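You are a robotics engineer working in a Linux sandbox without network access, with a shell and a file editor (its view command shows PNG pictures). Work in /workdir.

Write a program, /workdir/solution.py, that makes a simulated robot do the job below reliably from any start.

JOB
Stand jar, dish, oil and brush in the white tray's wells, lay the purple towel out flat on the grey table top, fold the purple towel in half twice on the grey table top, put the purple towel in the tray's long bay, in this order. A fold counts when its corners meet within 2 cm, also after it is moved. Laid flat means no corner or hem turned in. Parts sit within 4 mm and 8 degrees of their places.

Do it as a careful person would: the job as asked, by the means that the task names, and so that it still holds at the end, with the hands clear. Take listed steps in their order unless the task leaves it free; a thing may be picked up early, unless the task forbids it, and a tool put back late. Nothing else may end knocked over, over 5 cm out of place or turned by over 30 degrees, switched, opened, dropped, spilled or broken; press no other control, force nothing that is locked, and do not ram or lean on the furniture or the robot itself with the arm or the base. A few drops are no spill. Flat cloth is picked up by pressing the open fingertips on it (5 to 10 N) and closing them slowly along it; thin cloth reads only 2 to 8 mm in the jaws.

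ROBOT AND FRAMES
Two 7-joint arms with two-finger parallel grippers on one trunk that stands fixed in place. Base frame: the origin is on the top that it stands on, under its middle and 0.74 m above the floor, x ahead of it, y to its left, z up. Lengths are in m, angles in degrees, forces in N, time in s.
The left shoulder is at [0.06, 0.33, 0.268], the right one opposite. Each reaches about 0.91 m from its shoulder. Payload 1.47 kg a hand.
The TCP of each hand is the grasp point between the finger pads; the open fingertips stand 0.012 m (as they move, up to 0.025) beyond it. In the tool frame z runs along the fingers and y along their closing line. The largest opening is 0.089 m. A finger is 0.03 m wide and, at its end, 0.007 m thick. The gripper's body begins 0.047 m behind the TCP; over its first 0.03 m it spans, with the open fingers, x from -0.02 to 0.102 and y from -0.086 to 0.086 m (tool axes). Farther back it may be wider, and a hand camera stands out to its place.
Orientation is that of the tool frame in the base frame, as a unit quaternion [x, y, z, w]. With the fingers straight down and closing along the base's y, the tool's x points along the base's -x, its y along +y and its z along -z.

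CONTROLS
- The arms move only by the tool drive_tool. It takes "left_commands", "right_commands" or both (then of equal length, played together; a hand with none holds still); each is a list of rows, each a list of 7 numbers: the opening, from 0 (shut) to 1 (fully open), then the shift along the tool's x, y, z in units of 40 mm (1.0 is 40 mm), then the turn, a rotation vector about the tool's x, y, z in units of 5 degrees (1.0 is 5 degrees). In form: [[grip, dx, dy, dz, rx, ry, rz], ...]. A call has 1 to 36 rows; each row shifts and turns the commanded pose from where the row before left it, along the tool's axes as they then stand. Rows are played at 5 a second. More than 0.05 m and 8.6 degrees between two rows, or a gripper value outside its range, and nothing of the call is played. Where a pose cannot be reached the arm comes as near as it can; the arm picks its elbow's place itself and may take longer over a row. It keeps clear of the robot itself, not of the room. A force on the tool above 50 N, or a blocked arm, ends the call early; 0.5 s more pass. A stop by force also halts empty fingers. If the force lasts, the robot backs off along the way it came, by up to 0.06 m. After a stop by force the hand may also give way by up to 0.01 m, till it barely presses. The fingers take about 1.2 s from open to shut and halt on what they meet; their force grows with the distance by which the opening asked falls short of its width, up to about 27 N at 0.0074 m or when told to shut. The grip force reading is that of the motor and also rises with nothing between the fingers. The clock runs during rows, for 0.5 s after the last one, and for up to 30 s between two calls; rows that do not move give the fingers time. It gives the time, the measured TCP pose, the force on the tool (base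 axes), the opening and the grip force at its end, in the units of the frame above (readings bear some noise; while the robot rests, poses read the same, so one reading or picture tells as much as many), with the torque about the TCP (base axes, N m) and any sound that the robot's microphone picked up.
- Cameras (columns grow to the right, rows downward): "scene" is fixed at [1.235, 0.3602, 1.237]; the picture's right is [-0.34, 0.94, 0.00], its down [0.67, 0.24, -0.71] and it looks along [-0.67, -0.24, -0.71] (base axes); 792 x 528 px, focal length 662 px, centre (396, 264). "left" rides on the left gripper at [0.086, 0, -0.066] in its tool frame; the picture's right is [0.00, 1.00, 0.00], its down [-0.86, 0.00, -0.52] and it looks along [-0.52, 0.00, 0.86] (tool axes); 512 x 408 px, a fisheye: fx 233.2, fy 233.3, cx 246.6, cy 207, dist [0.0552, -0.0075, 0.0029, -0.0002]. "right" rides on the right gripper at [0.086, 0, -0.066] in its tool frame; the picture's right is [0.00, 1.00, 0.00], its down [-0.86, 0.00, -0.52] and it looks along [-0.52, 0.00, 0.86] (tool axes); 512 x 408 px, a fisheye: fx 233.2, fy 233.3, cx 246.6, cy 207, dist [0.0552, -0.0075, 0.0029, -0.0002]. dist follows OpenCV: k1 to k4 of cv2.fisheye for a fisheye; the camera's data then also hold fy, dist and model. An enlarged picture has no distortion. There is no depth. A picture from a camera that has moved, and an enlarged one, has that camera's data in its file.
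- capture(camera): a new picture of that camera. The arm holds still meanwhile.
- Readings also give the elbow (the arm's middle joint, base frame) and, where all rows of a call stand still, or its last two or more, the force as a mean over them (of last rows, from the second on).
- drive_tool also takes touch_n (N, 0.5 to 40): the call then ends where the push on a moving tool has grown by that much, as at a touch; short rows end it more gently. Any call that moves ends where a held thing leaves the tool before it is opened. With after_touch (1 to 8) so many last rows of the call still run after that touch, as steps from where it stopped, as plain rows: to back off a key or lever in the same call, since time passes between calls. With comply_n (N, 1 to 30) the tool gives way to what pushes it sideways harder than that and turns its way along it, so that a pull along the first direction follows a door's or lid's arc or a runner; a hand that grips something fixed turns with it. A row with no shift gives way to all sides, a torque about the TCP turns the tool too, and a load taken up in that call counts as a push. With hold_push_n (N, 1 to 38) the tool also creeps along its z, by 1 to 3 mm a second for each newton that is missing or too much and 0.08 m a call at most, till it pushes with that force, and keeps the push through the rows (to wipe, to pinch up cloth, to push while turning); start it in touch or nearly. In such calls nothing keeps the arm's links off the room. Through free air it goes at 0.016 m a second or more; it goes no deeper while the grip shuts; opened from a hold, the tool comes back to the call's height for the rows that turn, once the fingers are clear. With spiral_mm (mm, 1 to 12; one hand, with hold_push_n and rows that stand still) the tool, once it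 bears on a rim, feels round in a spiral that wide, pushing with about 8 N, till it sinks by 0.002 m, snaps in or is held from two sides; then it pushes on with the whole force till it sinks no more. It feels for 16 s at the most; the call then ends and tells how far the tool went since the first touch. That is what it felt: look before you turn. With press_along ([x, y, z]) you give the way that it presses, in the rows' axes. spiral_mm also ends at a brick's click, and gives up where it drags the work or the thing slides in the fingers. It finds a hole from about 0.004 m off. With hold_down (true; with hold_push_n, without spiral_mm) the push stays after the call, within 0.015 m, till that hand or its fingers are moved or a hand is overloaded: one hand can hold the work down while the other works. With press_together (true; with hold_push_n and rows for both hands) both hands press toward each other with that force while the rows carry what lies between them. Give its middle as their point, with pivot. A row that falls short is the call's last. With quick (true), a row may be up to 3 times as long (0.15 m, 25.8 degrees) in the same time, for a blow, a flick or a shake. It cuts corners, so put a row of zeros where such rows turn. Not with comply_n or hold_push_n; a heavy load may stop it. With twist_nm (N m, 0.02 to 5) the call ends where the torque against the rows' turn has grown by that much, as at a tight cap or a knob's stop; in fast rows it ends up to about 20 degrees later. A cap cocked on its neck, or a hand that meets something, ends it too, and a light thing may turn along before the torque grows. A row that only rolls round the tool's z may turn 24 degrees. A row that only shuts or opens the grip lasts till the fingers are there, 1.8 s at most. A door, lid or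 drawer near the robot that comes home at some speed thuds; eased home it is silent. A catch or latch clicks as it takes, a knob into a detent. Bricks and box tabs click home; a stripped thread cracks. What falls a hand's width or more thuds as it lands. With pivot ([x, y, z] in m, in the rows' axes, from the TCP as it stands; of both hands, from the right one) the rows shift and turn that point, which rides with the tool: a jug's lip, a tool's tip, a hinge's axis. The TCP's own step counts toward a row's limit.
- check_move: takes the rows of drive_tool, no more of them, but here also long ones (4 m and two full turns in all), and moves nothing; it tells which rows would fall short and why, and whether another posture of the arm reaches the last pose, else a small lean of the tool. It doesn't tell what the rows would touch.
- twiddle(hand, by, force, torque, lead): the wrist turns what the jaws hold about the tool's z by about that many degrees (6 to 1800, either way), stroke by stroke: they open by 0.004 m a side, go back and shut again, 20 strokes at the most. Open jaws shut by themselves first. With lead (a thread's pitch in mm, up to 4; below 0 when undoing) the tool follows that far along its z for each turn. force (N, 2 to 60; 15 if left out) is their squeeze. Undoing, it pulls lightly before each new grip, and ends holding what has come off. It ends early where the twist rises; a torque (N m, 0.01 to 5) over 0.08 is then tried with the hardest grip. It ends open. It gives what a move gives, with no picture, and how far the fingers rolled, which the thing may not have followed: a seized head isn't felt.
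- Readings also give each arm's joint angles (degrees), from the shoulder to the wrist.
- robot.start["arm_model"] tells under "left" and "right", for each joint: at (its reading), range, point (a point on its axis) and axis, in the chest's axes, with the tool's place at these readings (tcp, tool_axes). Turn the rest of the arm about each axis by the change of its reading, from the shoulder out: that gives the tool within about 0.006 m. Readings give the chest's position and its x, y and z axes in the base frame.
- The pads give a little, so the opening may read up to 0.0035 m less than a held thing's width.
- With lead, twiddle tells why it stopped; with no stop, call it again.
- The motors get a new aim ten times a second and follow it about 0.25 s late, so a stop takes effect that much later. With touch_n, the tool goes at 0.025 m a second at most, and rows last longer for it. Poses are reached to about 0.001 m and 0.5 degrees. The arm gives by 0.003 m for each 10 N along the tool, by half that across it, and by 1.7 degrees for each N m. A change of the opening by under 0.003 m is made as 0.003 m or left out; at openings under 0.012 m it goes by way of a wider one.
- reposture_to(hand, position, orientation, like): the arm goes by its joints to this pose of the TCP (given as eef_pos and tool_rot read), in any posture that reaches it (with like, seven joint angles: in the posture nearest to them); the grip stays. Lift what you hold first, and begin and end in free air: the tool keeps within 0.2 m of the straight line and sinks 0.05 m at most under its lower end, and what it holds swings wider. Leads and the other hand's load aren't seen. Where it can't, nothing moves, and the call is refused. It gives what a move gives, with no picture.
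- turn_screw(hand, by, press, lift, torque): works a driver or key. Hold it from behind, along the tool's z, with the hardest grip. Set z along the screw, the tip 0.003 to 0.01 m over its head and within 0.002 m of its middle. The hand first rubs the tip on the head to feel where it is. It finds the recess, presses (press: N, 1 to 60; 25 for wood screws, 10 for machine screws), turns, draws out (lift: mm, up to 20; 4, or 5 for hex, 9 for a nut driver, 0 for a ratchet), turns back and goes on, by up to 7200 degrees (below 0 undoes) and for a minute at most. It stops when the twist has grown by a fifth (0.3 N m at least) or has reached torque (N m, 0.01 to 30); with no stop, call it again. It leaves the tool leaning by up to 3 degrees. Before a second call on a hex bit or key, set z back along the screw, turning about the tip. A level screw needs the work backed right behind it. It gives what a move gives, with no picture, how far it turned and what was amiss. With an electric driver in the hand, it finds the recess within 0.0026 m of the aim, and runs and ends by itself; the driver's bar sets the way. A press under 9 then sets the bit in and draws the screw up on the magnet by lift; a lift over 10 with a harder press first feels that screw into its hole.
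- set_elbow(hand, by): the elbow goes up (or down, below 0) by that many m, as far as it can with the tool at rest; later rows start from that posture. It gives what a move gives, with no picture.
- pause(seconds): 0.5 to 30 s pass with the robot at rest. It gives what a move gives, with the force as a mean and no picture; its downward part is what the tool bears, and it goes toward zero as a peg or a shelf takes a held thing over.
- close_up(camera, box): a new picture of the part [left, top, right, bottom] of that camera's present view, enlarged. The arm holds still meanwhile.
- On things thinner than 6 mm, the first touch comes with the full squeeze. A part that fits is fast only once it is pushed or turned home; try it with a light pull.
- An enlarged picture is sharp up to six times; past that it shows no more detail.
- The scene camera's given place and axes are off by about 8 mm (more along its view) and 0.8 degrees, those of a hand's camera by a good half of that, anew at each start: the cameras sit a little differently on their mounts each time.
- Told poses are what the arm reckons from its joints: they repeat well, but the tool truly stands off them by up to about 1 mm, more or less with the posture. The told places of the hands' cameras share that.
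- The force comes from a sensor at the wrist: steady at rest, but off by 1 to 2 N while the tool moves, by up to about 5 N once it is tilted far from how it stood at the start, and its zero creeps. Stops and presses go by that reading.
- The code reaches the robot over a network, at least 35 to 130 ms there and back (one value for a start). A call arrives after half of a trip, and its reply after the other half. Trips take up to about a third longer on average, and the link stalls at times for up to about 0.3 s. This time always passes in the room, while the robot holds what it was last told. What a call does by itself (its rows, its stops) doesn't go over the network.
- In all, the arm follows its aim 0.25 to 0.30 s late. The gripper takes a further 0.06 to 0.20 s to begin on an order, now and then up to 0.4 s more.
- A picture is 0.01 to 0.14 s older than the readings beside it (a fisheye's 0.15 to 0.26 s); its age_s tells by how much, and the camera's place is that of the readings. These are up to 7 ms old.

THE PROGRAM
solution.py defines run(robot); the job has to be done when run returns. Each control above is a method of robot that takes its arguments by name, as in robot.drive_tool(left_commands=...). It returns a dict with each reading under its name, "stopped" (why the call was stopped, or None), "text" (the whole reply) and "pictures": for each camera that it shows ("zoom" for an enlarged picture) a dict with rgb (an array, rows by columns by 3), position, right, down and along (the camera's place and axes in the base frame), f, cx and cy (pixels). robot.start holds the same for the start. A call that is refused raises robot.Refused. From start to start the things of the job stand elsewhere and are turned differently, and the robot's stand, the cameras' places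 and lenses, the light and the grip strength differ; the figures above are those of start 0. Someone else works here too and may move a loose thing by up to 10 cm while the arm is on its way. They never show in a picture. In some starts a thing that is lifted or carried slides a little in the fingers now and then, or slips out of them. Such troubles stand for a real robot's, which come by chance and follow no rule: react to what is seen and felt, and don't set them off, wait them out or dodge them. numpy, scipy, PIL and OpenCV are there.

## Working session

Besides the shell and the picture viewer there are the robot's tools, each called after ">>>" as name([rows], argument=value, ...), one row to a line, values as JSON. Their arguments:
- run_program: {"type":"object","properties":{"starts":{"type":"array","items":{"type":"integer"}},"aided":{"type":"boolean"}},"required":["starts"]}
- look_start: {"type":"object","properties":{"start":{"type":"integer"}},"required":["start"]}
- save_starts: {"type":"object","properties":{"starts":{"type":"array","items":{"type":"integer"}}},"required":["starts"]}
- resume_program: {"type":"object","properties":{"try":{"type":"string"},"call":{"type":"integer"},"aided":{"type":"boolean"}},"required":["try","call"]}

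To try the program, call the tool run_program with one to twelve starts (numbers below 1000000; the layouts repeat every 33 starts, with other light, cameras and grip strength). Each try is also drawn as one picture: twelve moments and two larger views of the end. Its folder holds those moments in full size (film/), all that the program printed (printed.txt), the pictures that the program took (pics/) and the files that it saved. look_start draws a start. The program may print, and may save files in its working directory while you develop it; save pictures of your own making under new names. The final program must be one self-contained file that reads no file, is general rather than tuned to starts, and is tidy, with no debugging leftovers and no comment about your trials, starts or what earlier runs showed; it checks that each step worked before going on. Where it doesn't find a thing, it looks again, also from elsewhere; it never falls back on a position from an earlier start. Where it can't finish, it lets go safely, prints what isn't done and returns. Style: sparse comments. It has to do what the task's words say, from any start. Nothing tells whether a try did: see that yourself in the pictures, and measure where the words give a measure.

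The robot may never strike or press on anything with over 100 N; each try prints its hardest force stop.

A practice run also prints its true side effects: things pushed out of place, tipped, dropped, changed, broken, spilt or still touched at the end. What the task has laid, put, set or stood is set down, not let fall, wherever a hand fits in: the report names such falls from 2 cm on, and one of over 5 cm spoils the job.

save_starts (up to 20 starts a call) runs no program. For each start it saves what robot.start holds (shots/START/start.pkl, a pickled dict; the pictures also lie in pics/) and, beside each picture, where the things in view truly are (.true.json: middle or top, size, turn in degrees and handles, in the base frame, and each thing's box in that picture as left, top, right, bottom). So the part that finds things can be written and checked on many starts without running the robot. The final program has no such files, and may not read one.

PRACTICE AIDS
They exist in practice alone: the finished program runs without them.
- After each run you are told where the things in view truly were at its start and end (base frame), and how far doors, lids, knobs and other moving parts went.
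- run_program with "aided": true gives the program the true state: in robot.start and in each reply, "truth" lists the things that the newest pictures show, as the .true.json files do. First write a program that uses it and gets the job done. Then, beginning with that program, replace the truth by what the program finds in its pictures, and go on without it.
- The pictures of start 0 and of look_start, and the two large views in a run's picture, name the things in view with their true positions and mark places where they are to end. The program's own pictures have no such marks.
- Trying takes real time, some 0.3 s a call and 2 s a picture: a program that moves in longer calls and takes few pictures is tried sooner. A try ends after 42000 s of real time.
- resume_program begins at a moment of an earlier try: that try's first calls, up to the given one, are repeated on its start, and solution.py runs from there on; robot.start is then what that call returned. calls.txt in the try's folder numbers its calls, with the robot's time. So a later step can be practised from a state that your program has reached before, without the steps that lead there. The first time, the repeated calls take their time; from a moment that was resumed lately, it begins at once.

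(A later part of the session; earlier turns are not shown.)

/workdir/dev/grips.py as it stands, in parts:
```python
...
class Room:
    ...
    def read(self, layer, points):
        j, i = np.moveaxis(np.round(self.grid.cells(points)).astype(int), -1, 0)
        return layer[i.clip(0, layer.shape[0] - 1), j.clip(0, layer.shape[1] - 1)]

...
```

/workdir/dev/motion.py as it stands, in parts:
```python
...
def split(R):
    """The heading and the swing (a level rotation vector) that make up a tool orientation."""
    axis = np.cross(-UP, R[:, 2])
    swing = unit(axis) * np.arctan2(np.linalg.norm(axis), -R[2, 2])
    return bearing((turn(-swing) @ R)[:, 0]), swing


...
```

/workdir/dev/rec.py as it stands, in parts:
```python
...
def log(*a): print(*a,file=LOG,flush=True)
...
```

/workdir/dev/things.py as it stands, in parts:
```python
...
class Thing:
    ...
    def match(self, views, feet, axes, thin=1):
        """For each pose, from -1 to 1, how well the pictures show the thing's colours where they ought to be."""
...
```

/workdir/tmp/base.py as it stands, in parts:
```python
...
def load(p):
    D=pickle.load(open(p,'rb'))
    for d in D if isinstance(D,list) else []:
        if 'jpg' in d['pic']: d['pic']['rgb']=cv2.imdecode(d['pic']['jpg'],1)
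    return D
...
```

View /workdir/tmp/zz.png

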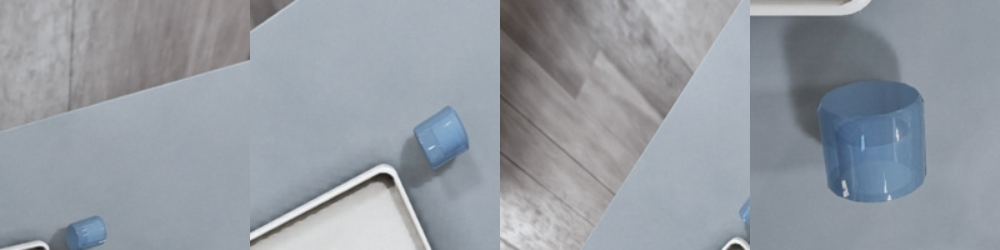

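```bash
cd /workdir && for r in 058 059 060 061 062 063 064 068 069 070; do echo -n "$r: "; for d in runs/${r}_*; do [ -f $d/log.txt ] && echo -n "${d##*start}:$(grep -c 'carried False' $d/log.txt) "; done; echo; done; python3 - <<'E'
import re
for s,a in ((23,'^ slide'),(6,'^ONCE')):
    L=open('/workdir/runs/070_start%d/log.txt'%s).read().split('\n')
    L=L[[k for k,l in enumerate(L) if re.match(a,l)][0]:]; o=''
    for k,l in enumerate(L):
        if l.startswith('outline') and not L[k+1].startswith('outline'): o+='\n'+re.findall(r'\[(\d+)',l)[0]+' c'+re.findall(r'cover (\S+)',l)[0]
        elif l.startswith(' pinch'): o+=' P'+','.join(re.findall(r' w (\S+)',l))
        elif l.startswith(' moved'): o+=' M'+l.split('] ')[1][0]+','.join(re.findall(r' w (\S+?)/',l))
        elif l.startswith(' taut'): o+=' taut'+l.split()[1][0]+l.split()[2]
        elif l.startswith((' slide',' unravel',' square','FLAT')): o+=' '+l.split()[0]
        elif l.startswith('!!'): o+=' !'+''.join(re.findall(r'row \d+ \(\w',l))
        elif l.startswith('ONCE'): o+=' '+l[l.index(' z '):].replace(', ',',')
        elif l.startswith('REP r2'): break
    print(s,o)
E
```

```text
058: 0:0 1:0 10:0 12:0 16:0 2:0 24:0 27:0 5:0 6:0 8:0 9:0 
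059: 0:0 1:0 13:0 14:0 15:0 19:0 2:0 22:0 25:0 26:0 29:0 8:0 
060: 1:0 13:0 15:0 17:0 18:2 2:0 20:1 21:2 23:1 4:1 5:0 6:0 
061: 23:0 
062: 13:0 15:0 
063: 11:2 13:1 24:2 25:0 26:0 27:1 28:2 29:0 30:4 31:0 32:2 7:0 
064: 0:0 10:0 12:0 14:0 16:0 19:0 22:0 3:1 30:0 31:0 8:0 9:0 
068: 0:0 1:0 10:0 12:0 2:0 22:0 31:0 4:0 5:0 6:0 7:0 9:0 
069: 11:1 13:1 15:0 17:0 18:1 22:1 6:0 7:0 
070: 11:2 17:0 20:1 21:0 22:0 23:2 24:4 25:0 26:0 6:0 
23  slide
373 c0.28 P4.0/20 MT3.2
387 c0.37 P6.4/6 MT3.2,6.4 tautT0.367 MT3.2,6.0
409 c1.00 FLAT P6.0/9,6.0/10 MT5.2,5.6
446 c0.55 slide
459 c0.55 P7.6/19,7.6/3 !row 2 (r MF5.2,0.0
480 c0.55 P7.2/15,1.6/2 !row 2 (r MF5.2,0.4
501 c0.56 P8.4/9,3.6/2 !row 10 (r MF6.4,0.0
529 c0.38 slide
542 c0.38 P4.0/20 MT3.2
556 c0.43 P6.4/12 MT3.2,4.0 tautF0.442 MT3.2,4.0
576 c0.49 P6.8/13 MT3.2,3.6 tautT0.353 MT3.2,3.6
598 c0.44 unravel P6.4/7 MT4.0
613 c0.46 P6.0/11 MT2.4,4.0 tautF0.443 MT2.0,4.0
633 c0.49 P3.2/20 MT2.0,2.8 tautT0.434 !row 13 (l MF0.0,2.8
655 c0.91 P6.0/5,5.2/20 MT6.0,4.8 tautT0.375 MT6.0,4.8
680 c1.01 FLAT P6.0/10,6.0/9 MT5.6,6.0 !
723 c0.51  z [16,3,4,15] 1-0 [15,11,-13] 2-3 [0,6,-11] c0 [299,216,16] c3 [313,-200,15] P11.2/7 MT9.2
765 c0.26
6   z [3,9,14,3] 1-0 [-1,-8,6] 2-3 [0,-2,11] c0 [306,205,3] c3 [301,-214,3] P12.9/11 MT10.6
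471 c0.32 slide
484 c0.34 P3.6/3 !row 3 (l MF0.0
501 c0.33 P6.3/7 MT6.3
515 c0.46 P5.6/18 MT5.9,2.6 tautF0.443 MT5.9,2.6
535 c0.51 P7.6/8 MT5.9,6.9 tautT0.370 MT5.9,6.9
557 c0.94 P3.3/28,3.3/28 MT2.6,2.6 tautT0.382 MT2.6,2.6
582 c1.00 FLAT P5.9/11,5.9/14 MT5.6,5.9
619 c0.50  z [17,6,4,6] 1-0 [12,8,-11] 2-3 [-7,6,-2] c0 [283,229,17] c3 [290,-185,6] P11.2/9 MT9.6
661 c0.26
```

```bash
cd /workdir && cat > tmp/f1.py <<'E'
import glob,re,sys,numpy as np
for d in [q for a in sys.argv[1:] for q in sorted(glob.glob('/workdir/runs/'+a))]:
    L=open(d+'/log.txt').read().split('\n')
    T=lambda l: np.array(eval(re.findall(r'TRUE (\[\[.*?\]\])',l)[0]))
    for i,l in enumerate(L):
        if l.startswith('FLAT') and 'square' not in ''.join(L[i:i+6]):
            j=next((k for k in range(i,len(L)) if L[k].startswith('outline')),None)
            if j is None or 'TRUE' not in L[j]: continue
            A,B=T(L[i-1]),T(L[j]); o=[np.argmax(A[:,:2]@w) for w in ((-1,-1),(1,-1),(1,1),(-1,1))]; A,B=A[o],B[o]
            f=lambda v:','.join(map(str,v))
            print(d[14:17],d.split('start')[1],''.join(map(str,o)),'z',f(A[:,2]),'nR',f((B-A)[0,:2]),'nL',f((B-A)[3,:2]),'gapR',f(B[1]-B[0]),'gapL',f(B[2]-B[3]),'w',*re.findall(r' w (\S+?)/',''.join(L[i:j]))[:2])
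E
python3 tmp/f1.py '070_*' '069_start17'; python3 - <<'E'
import pickle,cv2,numpy as np
ims=[]
for s,n in ((23,446),(6,471)):
    D=pickle.load(open('/workdir/runs/070_start%d/views.pkl'%s,'rb'))
    d=[d for d in D if d['n']<=n and d['tag']=='towel'][-1]; im=cv2.imdecode(d['pic']['jpg'],1); ims.append(cv2.resize(im,(int(320*im.shape[1]/im.shape[0]),320)))
d=[d for d in D if d['tag']=='mark'][0]; im=cv2.imdecode(d['pic']['jpg'],1); ims.append(cv2.resize(im,(480,320)))
cv2.imwrite('/workdir/tmp/zz.png',np.hstack(ims)[...,::-1])
E
grep -A6 -m1 "^ONCE" runs/070_start6/log.txt | cut -c1-130 | tail -4
```

```text
070 11 3210 z 3,3,9,3 nR 6,-1 nL 7,-1 gapR 2,-9,11 gapL -1,-12,6 w 3.6 5.6
070 17 3210 z 3,3,7,5 nR 5,0 nL 5,0 gapR 3,-6,12 gapL -2,-11,5 w 5.1 6.1
070 20 3210 z 3,3,8,3 nR -1,1 nL 4,-2 gapR 6,-8,11 gapL 1,-12,6 w 5.3 6.0
070 21 3210 z 3,3,7,3 nR 2,0 nL 5,1 gapR 5,-7,13 gapL -1,-13,6 w 5.3 5.5
070 22 3210 z 3,3,10,3 nR 3,0 nL 1,-1 gapR 4,-6,11 gapL 0,-11,6 w 4.3 6.1
070 23 3210 z 3,3,12,3 nR -4,14 nL 9,9 gapR -17,-13,6 gapL -69,-27,0 w 6.0 6.0
070 23 2301 z 6,3,3,8 nR 5,0 nL 7,0 gapR 0,-6,11 gapL -15,-11,13 w 6.0 6.0
070 25 3210 z 3,3,8,3 nR 2,1 nL 7,1 gapR 5,-10,11 gapL -3,-14,6 w 4.5 5.8
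070 26 3210 z 3,3,3,3 nR 4,1 nL 5,1 gapR 3,-7,11 gapL 0,-12,19 w 5.5 5.9
070 6 3210 z 3,3,8,3 nR 3,0 nL 5,0 gapR 0,-2,11 gapL -1,-8,6 w 4.0 5.9
070 6 2301 z 5,8,7,9 nR -1,0 nL 8,0 gapR 7,-6,2 gapL -12,-8,11 w 5.9 5.9
069 17 0123 z 3,8,3,3 nR -6,1 nL 9,0 gapR 12,-5,5 gapL -8,-9,12 w 6.1 5.1
 pinch [446 840s 22m] True right [328, 222] hd -177 w 12.9/11 dz -1
 moved cloth [448 847s 23m] True right w 10.6/1 miss [-1, 0, -1]
REP r0 [228, 2, 3] [[83, -198, 0], [83, -200, 8], [98, -191, 16]] xy 217 3d 217 mid [488, -18]
REP r1 [228, 2, 3] [[83, -198, 0], [82, -200, 8], [100, -192, 12]] xy 216 3d 217 mid [488, -18]
```

View /workdir/tmp/zz.png

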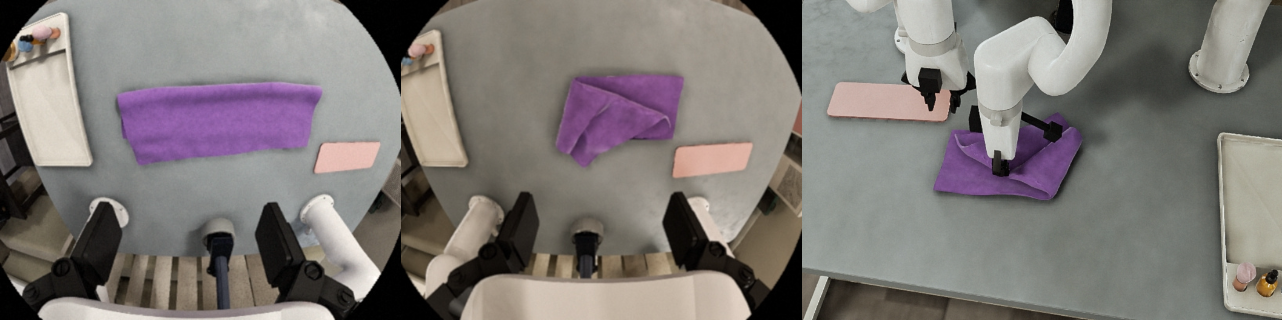

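```bash
cd /workdir; ls dev; wc -l dev/motion.py dev/cam.py dev/tray.py dev/colours.py dev/things.py dev/grips.py dev/towel.py dev/job*.py; cat dev/b.sh; cat dev/things.py
```

```text
b.sh
base.py
cam.py
colours.py
dbg.py
dbg0.py
e1.py
e10.py
e11.py
e12.py
e13.py
e14.py
e15.py
e16.py
e17.py
e18.py
e19.py
e2.py
e20.py
e21.py
e22.py
e23.py
e24.py
e25.py
e26.py
e27.py
e28.py
e29.py
e3.py
e30.py
e31.py
e32.py
e33.py
e34.py
e35.py
e4.py
e5.py
e6.py
e7.py
e8.py
e9.py
ecur.py
ex.sh
final_v1.py
grips.py
job1.py
job2.py
job3.py
job3_old52.py
job4.py
job5.py
lib0.py
mk.sh
motion.py
rec.py
states.py
things.py
towel.py
tray.py
v.py
v.sh
v2.py
v3.py
   248 dev/motion.py
    94 dev/cam.py
   128 dev/tray.py
    47 dev/colours.py
   153 dev/things.py
   171 dev/grips.py
   163 dev/towel.py
   130 dev/job1.py
   207 dev/job2.py
   329 dev/job3.py
   258 dev/job3_old52.py
    93 dev/job4.py
    13 dev/job5.py
  2034 total
#!/bin/bash
cd /workdir/dev; ./mk.sh dev/motion.py dev/cam.py dev/tray.py dev/colours.py dev/things.py dev/grips.py dev/towel.py dev/job1.py dev/job2.py dev/job3.py dev/job4.py "$@"


# ---------------------------------------------------------------- the small things

TABLE = (vec(-0.16, -0.64), vec(0.615, 0.54))
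BOARD_TOP = 0.006

# Outlines from the foot up: height, radius and the materials that may show on the way to that point.
OUTLINES = {
    "jar": [(0, 0, None), (0, .025, None), (.026, .025, "china"), (.038, .025, "gold"), (.038, 0, "gold glare sheen")],
    "dish": [(0, 0, None), (0, .018, "blue"), (.030, .018, "blue bristle"), (.030, .012, "blue bristle"),
             (.030, 0, "blue")],
    "oil": [(0, 0, None), (0, .0125, "amber gold"), (.015, .013, "amber gold"), (.035, .013, "amber gold label"),
            (.043, .013, "amber gold"), (.048, .0077, "amber gold"), (.060, .0077, "black"), (.061, .005, "black"),
            (.076, .005, "black"), (.076, 0, "black")],
    "brush": [(0, 0, None), (0, .0105, "copper"), (.040, .0105, "copper"), (.063, .0145, "bristle"),
              (.072, .011, "bristle"), (.076, 0, "bristle")],
}
PART_WHITE = {"label": 0.6, "sheen": 0.4}
GRIP_BANDS = {"jar": (0.006, 0.036, 0.05), "dish": (0.005, 0.029, 0.036),
              "oil": (0.006, 0.042, 0.026), "brush": (0.004, 0.038, 0.021)}
SEAT_GRIP = {"jar": 0.04, "dish": 0.0405, "oil": 0.045, "brush": 0.0355}
HOVER = 0.09
MARKS = {"jar": ("gold", 0.035, 0.02), "dish": ("blue", 0.015, 0.015),
         "oil": ("amber", 0.023, 0.012), "brush": ("copper", 0.02, 0.01)}


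class Thing:
    """A thing that is round about its axis; a pose is its foot and the direction to its top."""

    def __init__(self, name):
        self.name, self.foot, self.axis, self.views = name, None, UP, []
        self.staged, self.doubted, self.hidden_below = False, None, -1.0
        self.tried = []  # the grips taken on it so far
        outline = OUTLINES[name]
        self.rings = np.array([o[:2] for o in outline])
        self.height, self.radius = self.rings.max(0)
        skin, self.paints = [], []
        for (h0, r0, _), (h1, r1, paint) in zip(outline, outline[1:]):
            length, pitch = np.hypot(h1 - h0, r1 - r0), self.radius / 6 + 0.001
            n = int(length / pitch) + 1
            for t in (np.arange(n) + 0.5) / n:
                r, m = r0 + t * (r1 - r0), int(2 * np.pi * (r0 + t * (r1 - r0)) / pitch) + 2
                for c, s in way((np.arange(m) + 0.38 * len(skin)) * 360 / m).T:
                    normal = vec(c * (h1 - h0), s * (h1 - h0), r0 - r1) / length
                    skin.append((r * c, r * s, h0 + t * (h1 - h0), *normal, r / m * length / n))
                    self.paints.append(paint)
        self.skin, self.paints = np.array(skin), np.array(self.paints, object)

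    @property
    def middle(self):
        return self.foot + self.axis * self.height / 2

    @property
    def stands(self):
        return self.axis[2] > 0.8

    @staticmethod
    def frames(axes):
        a = np.cross(axes, vec(0.7, 0.1, 0.71))
        a /= np.linalg.norm(a, axis=-1, keepdims=True)
        return np.stack([a, np.cross(axes, a), axes], -2)

    def points(self):
        return self.foot + self.skin[:, :3] @ self.frames(self.axis)

    def distance(self, points):
        d = points - self.foot
        h = d @ self.axis
        off = np.sqrt(np.maximum((d * d).sum(-1) - h * h, 0)) - np.interp(h, *self.rings[1:np.argmax(self.rings[:, 0]) + 1].T)
        beyond = np.maximum(-h, h - self.height)
        return np.where((off > 0) & (beyond > 0), np.hypot(off, beyond), np.maximum(off, beyond))

    def shown(self, view):
        """The share of the thing that is in a picture's open view."""
        return np.mean(view.sees(self.points(), 1) & ~view.behind_hand(self.points()))

    def lowest(self, feet, axes):
        rise = axes[..., 2:]
        return feet[..., 2] + (self.rings[:, 0] * rise - self.rings[:, 1] * np.sqrt(1.000001 - rise ** 2)).min(-1)

    def match(self, views, feet, axes, thin=1):
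        """For each pose, from -1 to 1, how well the pictures show the thing's colours where they ought to be."""
        frames = self.frames(axes)
        hit, whole = np.zeros(len(feet)), 0.0
        for paint in sorted(set(self.paints) - {None}):
            skin = self.skin[self.paints == paint][::thin]
            points, normals = feet[:, None] + skin[:, :3] @ frames, skin[:, 3:6] @ frames
            for view in views:
                if paint not in view.cache:
                    shown = sum(view.chance["white"] * PART_WHITE[m] if m in PART_WHITE else view.chance[m]
                                for m in paint.split())
                    view.cache[paint] = cv2.GaussianBlur(2 * shown - 1, (0, 0), 1.0)
                to_eye = view.origin - feet - axes * self.height / 2
                to_eye /= np.linalg.norm(to_eye, axis=1, keepdims=True)
                area = np.maximum(np.einsum("nkd,nd->nk", normals, to_eye), 0) * skin[:, 6]
                open_view = view.sees(points, 1) & ~view.behind_hand(points) & (points[..., 2] > self.hidden_below)
                hit += (area * open_view * view.sample(points, view.cache[paint])).sum(1)
                whole += skin[:, 6].sum() * 0.28
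        return hit / whole

    def refine(self, views, foot, axis, floor=(0.0, TRAY_TOP), reach=0.005, rounds=9, upright=False):
        """The best pose near this one that rests between two heights, and its match."""
        random = np.random.default_rng(0)
        mean = np.concatenate([foot + axis * self.height / 2, axis])
        spread = vec(reach, reach, reach / 2, *[0 if upright else reach * 25] * 3)
        for k in range(rounds):
            x = mean + spread * random.standard_normal((60, 6)) * (np.arange(60) > 0)[:, None]
            x[:, 3:] /= np.linalg.norm(x[:, 3:], axis=1, keepdims=True)
            low = self.lowest(x[:, :3] - x[:, 3:] * self.height / 2, x[:, 3:])
            x[:, 2] += np.clip(low, *floor) - low
            fit = self.match(views, x[:, :3] - x[:, 3:] * self.height / 2, x[:, 3:], 2 if k < rounds - 3 else 1)
            best = x[np.argsort(-fit)[:8]]
            mean, spread = best.mean(0), 0.45 * spread + 0.55 * best.std(0)
        axis = unit(mean[3:])
        if axis[2] > 0.85 and not upright:
            level = self.refine(views, mean[:3] - UP * self.height / 2, UP, floor, 0.002, 5, True)
            if level[2] > fit.max() - 0.025 or self.height > 0.05:
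                return level
        return mean[:3] - axis * self.height / 2, axis, float(fit.max())

    def sits(self, views, tray):
        """Whether the pictures show the thing upright and down in its well."""
        seat = at(on_tray(tray, WELLS[self.name][:2]), BAY_FLOOR)
        self.hidden_below = PLATE_TOP
        foot, _, fit = self.refine(views, seat, UP, (BAY_FLOOR, TRAY_TOP), 0.004, upright=True)
        self.foot, self.axis, self.views, self.hidden_below = seat, UP, [], -1.0
        return fit > -0.1 and np.linalg.norm((foot - seat) * (1, 1, 0.5)) < 0.005

    def search(self, views, others):
        """The best pose on the table outside the other things, and its match."""
        material, mark, size = MARKS[self.name]
        grid = Grid(TABLE[0], TABLE[1], 0.003)
        ways = [UP] + [at(way(a), 0) for a in range(0, 360, 15)]
        found = []
        for axes, z in ((np.array(ways[:1]), mark + 0.003), (np.array(ways[1:]), self.radius)):
            points = grid.points(z)
            seen = [v.sees(points, 1) & ~v.behind_hand(points) for v in views]
            votes = sum(v.sample(points, v.chance[material]) * s for v, s in zip(views, seen)) / (sum(seen) + 0.5)
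            votes = cv2.GaussianBlur(votes, (0, 0), 0.6 * size / grid.cell)
            peaks = np.argwhere((votes == ndimage.maximum_filter(votes, 9)) & (votes > max(0.08, 0.35 * votes.max())))
            shifts = np.array([(x, y, 0) for x in (-0.006, 0, 0.006) for y in (-0.006, 0, 0.006)])
            tried = []
            for i, j in sorted(peaks, key=lambda p: -votes[p[0], p[1]])[:5]:
                turned = np.repeat(axes, len(shifts), 0)
                feet = points[i, j] + np.tile(shifts, (len(axes), 1)) - turned * mark
                fit = self.match(views, feet, turned, 3)
                tried.append((fit.max(), feet[fit.argmax()], turned[fit.argmax()]))
            for _, foot, axis in sorted(tried, key=lambda t: -t[0])[:2]:
                foot, axis, fit = self.refine(views, foot, axis)
                if all(other.distance(foot + axis * mark) > 0.004 for other in others):
                    found.append((foot, axis, fit - (0.15 if axis[2] < 0.8 and self.height < 0.05 else 0)))
        return max(found, key=lambda f: f[2], default=(None, UP, -1.0))
```

```bash
cd /workdir; cat dev/job2.py; cat dev/grips.py
```

```text
SEARCH_ROUND = [("right", vec(0.26, -0.38)), ("right", vec(0.5, -0.36)), ("right", vec(0.3, -0.06)),
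                ("left", vec(0.52, 0.05)), ("left", vec(0.28, 0.3)), ("left", vec(0.52, 0.38)),
                ("right", vec(0.05, -0.56)), ("left", vec(0.08, 0.03))]
WELL_DEPTH = 0.013
SEEN = 0.0


class WellWork(TrayWork):
    def __init__(self, robot):
        super().__init__(robot)
        self.room = Room()
        self.put_backs = 0

    def loose(self):
        return [self.room.things[name] for name in self.empty_wells]

    def survey(self, hand, xy):
        """Looks at a part of the table from three sides and notes the loose things there."""
        r = max(np.linalg.norm(xy[:2] - SHOULDER[hand]), 0.29)
        swing, inward = 6.6 / r, -np.sign(SHOULDER[hand][1])
        middle = inward * min(inward * radial(hand, xy), 82 - swing)
        views = [self.look(hand, SHOULDER[hand] + r * way(out), 0.25, out, at(xy, 0.02), 140)
                 for out in (middle + swing, middle, middle - swing)]
        self.room.learn(views)
        for thing in self.loose():
            known = [t for t in self.room.things.values() if t.views is views or t.name not in self.empty_wells]
            foot, axis, fit = thing.search(views, known)
            if fit > SEEN and np.linalg.norm(foot[:2] - xy[:2]) < 0.2:
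                thing.foot, thing.axis, thing.views = foot, axis, views

    def find(self, thing):
        near = [] if thing.foot is None else [(nearer_hand(thing.foot), thing.middle)]
        thing.views = []
        for hand, xy in near + SEARCH_ROUND:
            self.survey(hand, xy)
            if thing.views:
                return
        raise Failed(f"the {thing.name} is nowhere to be seen")

    def still_there(self, hand, thing):
        """Looks at a thing from where the hand is; sharpens its pose, or forgets it if it is not there."""
        view = self.shot(hand, thing.middle, 110)
        if thing.shown(view) < 0.8:
            return True
        rest = thing.lowest(thing.foot, thing.axis)
        foot, axis, _ = thing.refine(thing.views[:3] + [view], thing.foot, thing.axis, (rest, rest), 0.003,
                                     upright=thing.axis[2] == 1)
        if thing.match([view], foot[None], axis[None])[0] < SEEN - 0.15:
            if thing.doubted is not None and np.linalg.norm(thing.doubted - thing.foot) < 0.006:
                return True
            thing.views, thing.doubted = [], thing.foot
            return False
        thing.foot, thing.axis, thing.views = foot, axis, thing.views[:3] + [view]
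        return True

    def approach(self, grip):
        self.use(grip.hand)
        self.travel(grip.hand, grip.p + UP * HOVER, grip.R, max(grip.opening, 0.07), clear=grip.p[2] + HOVER + 0.04)
        return self.still_there(grip.hand, grip.thing)

    def shut_on(self, grip):
        """Comes down from above and closes; tells whether the fingers have the thing."""
        hand, thing = grip.hand, grip.thing
        self.go(hand, at(grip.p, self.pos(hand)[2]), grip.R, grip.opening)
        if self.pos(hand)[2] > grip.p[2] + 0.003 and self.go(hand, grip.p, grip.R, touch_n=3):
            if self.pos(hand)[2] > grip.p[2] + 0.005:
                return False
            self.go(hand, self.pos(hand) + UP * 0.002)
        width = GRIP_BANDS[thing.name][2]
        self.fingers({hand: width - 0.002}, steps=4)
        self.fingers({hand: 0}, rest=1)
        return width - 0.005 < self.width(hand) < 2 * thing.radius + 0.004

    def let_go(self, hand, opening, rise=HOVER):
        self.opening[hand] = self.width(hand)
        self.fingers({hand: max(opening, self.width(hand))}, steps=3, rest=1)
        if rise:
            self.go(hand, self.pos(hand) + UP * rise, speed=0.12)

    def give_up_grip(self, grip):
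        self.let_go(grip.hand, grip.opening)
        grip.thing.views = []

    def carry(self, grip, p, R):
        """Lifts the held thing just clear of what is in the way and brings it over a pose; False if it is lost."""
        hand, thing, start = grip.hand, grip.thing, self.pos(grip.hand)
        load = np.vstack([HAND_BODY, finger_points(grip.opening), (thing.points() - grip.p) @ grip.R])
        poses = [(start, grip.R)] + best_arc(hand, (start, grip.R), (p, R))[0]
        lifts = []
        for q, S in poses:
            for lift in np.arange(0.02, 0.115, 0.01):
                swept = q + UP * lift + load @ S.T
                if min(*self.room.gaps(swept, thing), self.room.above_floor(swept)) > 0.014:
                    break
            lifts.append(lift)
        path = [(q + UP * lift, S) for (q, S), lift in zip(poses, ndimage.maximum_filter1d(lifts, 3))]
        stopped = self.follow({hand: path[:1]}, 0.1) or self.follow({hand: path[1:]}, 0.15)
        if self.width(hand) < GRIP_BANDS[thing.name][2] - 0.005:
            thing.foot = at(self.pos(hand), 0)
            return False
        if stopped:
            self.settle(hand, p + UP * 0.14, R)
        return True

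    def fetch(self, grip):
        """Brings a thing to the middle of the table: stood up, or else laid so that it can be stood up."""
        hand, thing = grip.hand, grip.thing
        try:
            if not self.approach(grip):
                return
            grip = plan_grip(self.room, hand, thing, near=grip) or grip
        finally:
            thing.tried.append(grip)
        p, R, foot, axis = plan_place(self.room, grip, grip.over_foot > 0.003)
        if not (self.shut_on(grip) and self.carry(grip, p, R)):
            return self.give_up_grip(grip)
        self.go(hand, p + UP * 0.02, R, speed=0.12)
        if not self.go(hand, p + UP * 0.008, R, touch_n=2):
            self.go(hand, p - UP * 0.008, R, speed=0.012, touch_n=2)
        self.let_go(hand, grip.opening)
        thing.foot, thing.axis, thing.views, thing.staged = foot, axis, [], axis[2] == 1

    def check_wells(self):
        """Measures the tray from opposite sides, so that the camera's own error cancels, and notes what sits in it."""
        for attempt in range(3):
            row = on_tray(self.tray, (0, WELLS["jar"][1]))
            views = [self.look("left", row, 0.16, self.tray[2] + side, at(row, PLATE_TOP), 130) for side in (90, -90)]
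            pose, _, met = fit_tray(views, self.tray, self.empty_wells)
            if met > 0.2:
                self.tray = pose if self.empty_wells else self.tray
                empty = [name for name, thing in self.room.things.items()
                         if name in self.empty_wells or not (thing.sits(views, pose) or thing.sits(views, self.tray))]
                if empty == self.empty_wells or attempt:
                    self.empty_wells = empty
                    return
            self.find_tray()
        raise Failed("the wells are not where the tray's outline puts them")

    def seat(self, thing):
        """Takes a standing thing from above, centres it by two grips crosswise and lowers it into its well."""
        hand, height = "left", SEAT_GRIP[thing.name]
        self.check_wells()
        if np.linalg.norm(self.tray[:2] - TRAY_TO_FILL[:2]) > 0.04 or abs(self.tray[2]) > 15:
            self.move_tray(TRAY_TO_FILL)
            return
        opening = min(2 * thing.radius + 0.022, FULL_OPEN)
        R, across = tool(self.tray[2]), tool(self.tray[2] + 90)
        if not self.approach(Grip(hand, thing, thing.foot + UP * height, across, opening)):
            return
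        first, grip = (Grip(hand, thing, thing.foot + UP * height, S, opening) for S in (across, R))
        if not self.shut_on(first):
            return self.give_up_grip(first)
        self.let_go(hand, opening, 0)
        well = at(on_tray(self.tray, WELLS[thing.name][:2]), PLATE_TOP)
        brim, depth = well + UP * height, min(WELL_DEPTH, height - 0.025)
        if not (self.shut_on(grip) and self.carry(grip, brim - UP * 0.012, R)):
            return self.give_up_grip(grip)
        self.call("set_elbow", hand=hand, by=0.1)
        self.go(hand, brim + UP * 0.02, R, speed=0.1)
        if self.put_backs < 3 and tray_agrees(self.shot(hand), self.tray, self.empty_wells[1:]) < 0.5:
            return self.put_back(grip)
        if not self.go(hand, brim + UP * 0.004, R, touch_n=3):
            self.go(hand, brim - UP * (depth + 0.005), R, speed=0.012, touch_n=3)
        if self.pos(hand)[2] > brim[2] - depth + 0.004 and self.width(hand) > 0.01:
            self.fingers({hand: 0}, rest=2, hold_push_n=8, spiral_mm=4)
        self.let_go(hand, 2 * thing.radius + 0.012)
        self.empty_wells.remove(thing.name)
        self.check_wells()

    def put_back(self, grip):
        """The tray is not where it was: sets the held thing down where it came from and looks for the tray."""
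        self.put_backs += 1
        here = Grip(grip.hand, grip.thing, grip.p, self.rot(grip.hand), grip.opening)
        if self.carry(here, grip.p, grip.R):
            self.go(grip.hand, grip.p - UP * 0.006, grip.R, touch_n=2)
        self.give_up_grip(grip)
        self.find_tray()

    def ready(self, thing):
        """Whether the left hand can take the thing from straight above."""
        if thing.axis[2] < 0.99 or not all(in_reach("left", at(thing.foot, z), tool(-45)) for z in (0.04, 0.19)):
            return False
        around = np.array([thing.foot + at(way(a) * (thing.radius + 0.025), 0.02) for a in range(0, 360, 20)])
        return min(self.room.gaps(around, thing)) > 0.008 and thing.foot[1] > -0.22

    def fill_wells(self):
        for _ in range(30):
            if not self.empty_wells:
                return
            thing = self.loose()[0]
            if not thing.views and not thing.staged:
                self.find(thing)
            thing.staged = False
            self.room.survey(self.tray)
            if self.ready(thing):
                self.seat(thing)
                continue
            plans = []
            for other in self.loose():
                if other.views and not self.ready(other) and (not plans or plans[0].score < 18):
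                    plans += filter(None, [plan_grip(self.room, nearer_hand(other.foot), other)])
            if not plans:
                raise Failed(f"there is no room for the fingers around the {thing.name}")
            self.fetch(max(plans, key=lambda g: g.score + 6 * (g.thing is thing)))
        raise Failed("the wells could not be filled")


# ---------------------------------------------------------------- grips

def box_points(low, high, step):
    axes = [np.linspace(a, b, int(np.ceil((b - a) / step)) + 1) for a, b in zip(low, high)]
    points = np.stack(np.meshgrid(*axes), -1).reshape(-1, 3)
    return points[(np.isclose(points, low) | np.isclose(points, high)).any(1)]


HAND_BODY = np.vstack([box_points(*b) for b in (
    ((-0.02, -0.053, -0.08), (0.032, 0.053, -0.047), 0.014), ((-0.038, -0.053, -0.16), (0.039, 0.053, -0.08), 0.027),
    ((-0.058, -0.018, -0.12), (-0.038, 0.018, -0.085), 0.02), ((0.077, -0.014, -0.102), (0.114, 0.014, -0.068), 0.015),
    ((-0.04, -0.04, -0.3), (0.04, 0.04, -0.16), 0.04))])


def finger_points(width):
    half, tip = width / 2, tip_reach(width)
    knuckle = vec(0, 0.053 + 0.42 * width, -0.04 - 0.33 * width)
    link = np.linspace(vec(0, half + 0.013, tip - 0.045), knuckle, 5)
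    one = np.vstack([box_points((-0.016, half, tip - 0.012), (0.016, half + 0.007, tip), 0.008),
                     box_points((-0.016, half, tip - 0.045), (0.016, half + 0.013, tip - 0.012), 0.013)]
                    + [link + vec(x, 0, 0) for x in (-0.018, 0, 0.018)])
    return np.vstack([one, one * vec(1, -1, 1)])


class Room:
    """What a hand has to keep clear of."""

    grid = Grid(TABLE[0], TABLE[1], 0.004)

    def __init__(self):
        self.board = np.zeros(self.grid.shape, bool)
        self.cloth = np.zeros(self.grid.shape, bool)
        self.things = {name: Thing(name) for name in WELLS}

    def learn(self, views):
        for mask, material, z in ((self.board, "board", BOARD_TOP), (self.cloth, "towel", 0.015)):
            points = self.grid.points(z)
            seen = [v.sees(points, 2) & ~v.behind_hand(points) for v in views]
            votes = sum(v.sample(points, v.chance[material]) * s for v, s in zip(views, seen))
            mask[sum(seen) > 0] = (votes > 0.45 * sum(seen))[sum(seen) > 0]
            mask[:] = ndimage.binary_opening(mask, iterations=2)
        self.board[:] = filled_hull(self.board)

    def survey(self, tray):
        """Prepares the heights of what lies flat, and the distances from the towel's edge."""
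        spots = off_tray(tray, self.grid.points(0))
        self.floor = BOARD_TOP * ndimage.binary_dilation(self.board)
        self.floor[over_tray(tray, self.grid.points(0), 0.004)] = TRAY_TOP
        self.floor[((spots > BAY[0] + 0.004) & (spots < BAY[1] - 0.004)).all(-1)] = BAY_FLOOR
        self.off_cloth = self.grid.cell * (ndimage.distance_transform_edt(~self.cloth) if self.cloth.any() else 99)
        self.off_cloth = self.off_cloth - self.grid.cell * ndimage.distance_transform_edt(self.cloth)

    def read(self, layer, points):
        j, i = np.moveaxis(np.round(self.grid.cells(points)).astype(int), -1, 0)
        return layer[i.clip(0, layer.shape[0] - 1), j.clip(0, layer.shape[1] - 1)]

    def above_floor(self, points):
        return (points[..., 2] - self.read(self.floor, points)).min(-1)

    def gaps(self, points, but=None):
        """How far these points stay from anything rigid, and from the towel."""
        rigid = [np.linalg.norm(points[..., :2] - s, axis=-1) - np.where(points[..., 2] < 0.02, 0.065, 0.052)
                 for s in SHOULDER.values()]
        rigid += [t.distance(points) for t in self.things.values() if t.foot is not None and t is not but]
        inside = self.read(self.off_cloth, points)
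        soft = np.maximum(inside, points[..., 2] - np.clip(0.015 - inside, 0.015, 0.055))
        return np.min(rigid, axis=(0, -1)), soft.min(-1)


def filled_hull(mask):
    labels, n = ndimage.label(ndimage.binary_closing(mask, iterations=8))
    if n == 0:
        return mask
    part = np.argwhere(mask & (labels == 1 + np.argmax(np.bincount(labels.ravel())[1:])))
    box = cv2.boxPoints(cv2.minAreaRect(part[:, ::-1].astype(np.float32)))
    return cv2.fillConvexPoly(np.zeros(mask.shape, np.uint8), np.round(box).astype(np.int32), 1) > 0


class Grip:
    """A hand's pose on a thing, with the thing's foot and axis in the tool's frame once it is held."""

    def __init__(self, hand, thing, p, R, opening, over_foot=0.0, score=0.0):
        self.hand, self.thing, self.p, self.R, self.opening = hand, thing, p, R, opening
        self.over_foot, self.score = over_foot, score
        self.axis = unit((thing.axis @ R) * vec(1, 0, 1))
        self.foot = ((thing.middle - p) @ R) * vec(1, 0, 1) - self.axis * thing.height / 2

    def resembles(self, p, R):
        return np.linalg.norm(p - self.p) < 0.03 and Rotation.from_matrix(self.R.T @ R).magnitude() < 0.5

    def pose_for(self, foot, axis, heading):
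        """The tool's pose that brings the thing to a place; the axis lies in the heading's upright plane."""
        now = np.arctan2(axis[:2] @ way(heading), axis[2])
        lean = np.degrees(np.arctan2(self.axis[0], -self.axis[2]) - now)
        R = tool(heading, wrap(lean), heading)
        return foot - R @ self.foot, R


def plan_grip(room, hand, thing, near=None):
    """The best grip, if asked close to an earlier one; those count more that let the thing be stood up."""
    low, high, width = GRIP_BANDS[thing.name]
    band = thing.foot + np.linspace(low, high, 16)[:, None] * thing.axis
    shifts = np.array([(u, 0, v) for u in np.arange(-0.015, 0.016, 0.003) for v in np.arange(-0.034, 0.016, 0.002)])
    shut = np.vstack([HAND_BODY, finger_points(width)])
    first = bearing(thing.axis) if not thing.stands else radial(hand, thing.foot)
    found = []
    for heading in first + np.arange(0, 360, 10):
        for lean in (0, 8, -8, 15, -15, 22, -22, 29, -29, 35, -35, 42, -42, 50, 57, 64):
            R = tool(heading, lean, heading)
            skew = abs(R[:, 1] @ thing.axis)
            pitch = np.degrees(np.arccos(-R[:, 2] @ thing.axis))
            if near and Rotation.from_matrix(near.R.T @ R).magnitude() > 0.3:
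                continue
            if skew > 0.37 or plain_posture(hand, band[8] - 0.012 * R[:, 2], R)[1] < -4:
                continue
            p = band.mean(0) + shifts @ R.T
            seen = (band - p[:, None]) @ R
            held = ((np.abs(seen[..., 0]) < 0.015) & (np.abs(seen[..., 2] - 0.003) < 0.021)).mean(1) * (high - low)
            above = (p - thing.foot) @ thing.axis + (shut @ (thing.axis @ R)).min()
            palm = ((thing.points() @ R[:, 2]).min() - p @ R[:, 2]) + 0.047
            ok = (held > 0.009) & (p[:, 2] + (shut @ R[2]).min() > 0.002) & (palm > 0.005)
            worth = np.minimum(held, 0.024) * 600 - 150 * np.abs(seen[:, 8, 0]) + 18 * (above > 0.003)
            for k in np.flatnonzero(ok)[np.argsort(-worth[ok])]:
                if room.above_floor(p[k] + shut @ R.T) > 0.0015:
                    found.append((worth[k] - 12 * skew - (pitch / 40) ** 2 - abs(lean) / 30, p[k], R, above[k], skew))
                    break
    best = None
    for worth, p, R, above, skew in sorted(found, key=lambda f: -f[0]):
        if best and worth < best.score:
            break
        spare = min(plain_posture(hand, p + UP * z, R)[1] for z in (0, HOVER))
        for play in (0.022, 0.012) if spare > 2 else ():
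            opening = min(2 * thing.radius + play + skew * thing.height / 2, FULL_OPEN)
            rigid, soft = room.gaps(p + np.vstack([HAND_BODY, finger_points(opening)]) @ R.T, thing)
            score = worth - 100 * (0.022 - play) - max(0.014 - rigid, 0) * 900 - max(0.006 - soft, 0) * 500
            score -= max(10 - spare, 0) * 0.8 + 6 * sum(g.resembles(p, R) for g in thing.tried)
            if rigid > 0.002 and (not best or score > best.score):
                best = Grip(hand, thing, p, R, opening, above, score)
    return best


def plan_place(room, grip, upright):
    """A free spot in the middle of the table, to stand the held thing on or to lay it down the handy way round."""
    hand, thing = grip.hand, grip.thing
    hull = np.vstack([HAND_BODY, finger_points(grip.opening)])
    options = []
    for spot in (vec(x, y) for x in np.arange(0.24, 0.53, 0.04) for y in np.arange(-0.18, 0.11, 0.04)):
        around = np.array([at(spot + r * way(a), 0.005) for a in range(0, 360, 30) for r in (0, 0.03, 0.055)])
        free = min(*room.gaps(around, thing), 0.04)
        if free < 0.005 or room.above_floor(around) < 0.004 or not in_reach("left", at(spot, 0.15), tool(0)):
            continue
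        for heading in radial(hand, spot) + np.arange(-160, 161, 20):
            axis = UP if upright else unit(at(way(heading) * np.sign(grip.axis[0]), 0))
            askew = 0 if upright else abs(wrap(bearing(axis) - radial(hand, spot)))
            foot = at(spot, 0) if upright else at(spot, thing.radius) - axis * thing.height / 2
            p, R = grip.pose_for(foot, axis, heading)
            spare = min(plain_posture(hand, p + UP * z, R)[1] for z in (0, HOVER))
            score = 400 * free + min(spare, 15) / 3 - 12 * np.linalg.norm(spot - (0.42, -0.04)) - askew / 12
            score -= abs(wrap(heading - split(grip.R)[0])) / 90
            if spare > 3:
                options.append((score, p, R, foot, axis))
    best = (-np.inf, None)
    for score, p, R, foot, axis in sorted(options, key=lambda o: -o[0])[:150]:
        score -= 900 * max(0.02 - min(room.gaps(p + hull @ R.T, thing)), -room.above_floor(p + hull @ R.T), 0)
        if score > best[0] and best_arc(hand, (grip.p, grip.R), (p, R))[1] > 0:
            best = (score, (p, R, foot, axis))
    if best[1] is None:
        raise Failed(f"there is no free spot for the {thing.name}")
    return best[1]
```

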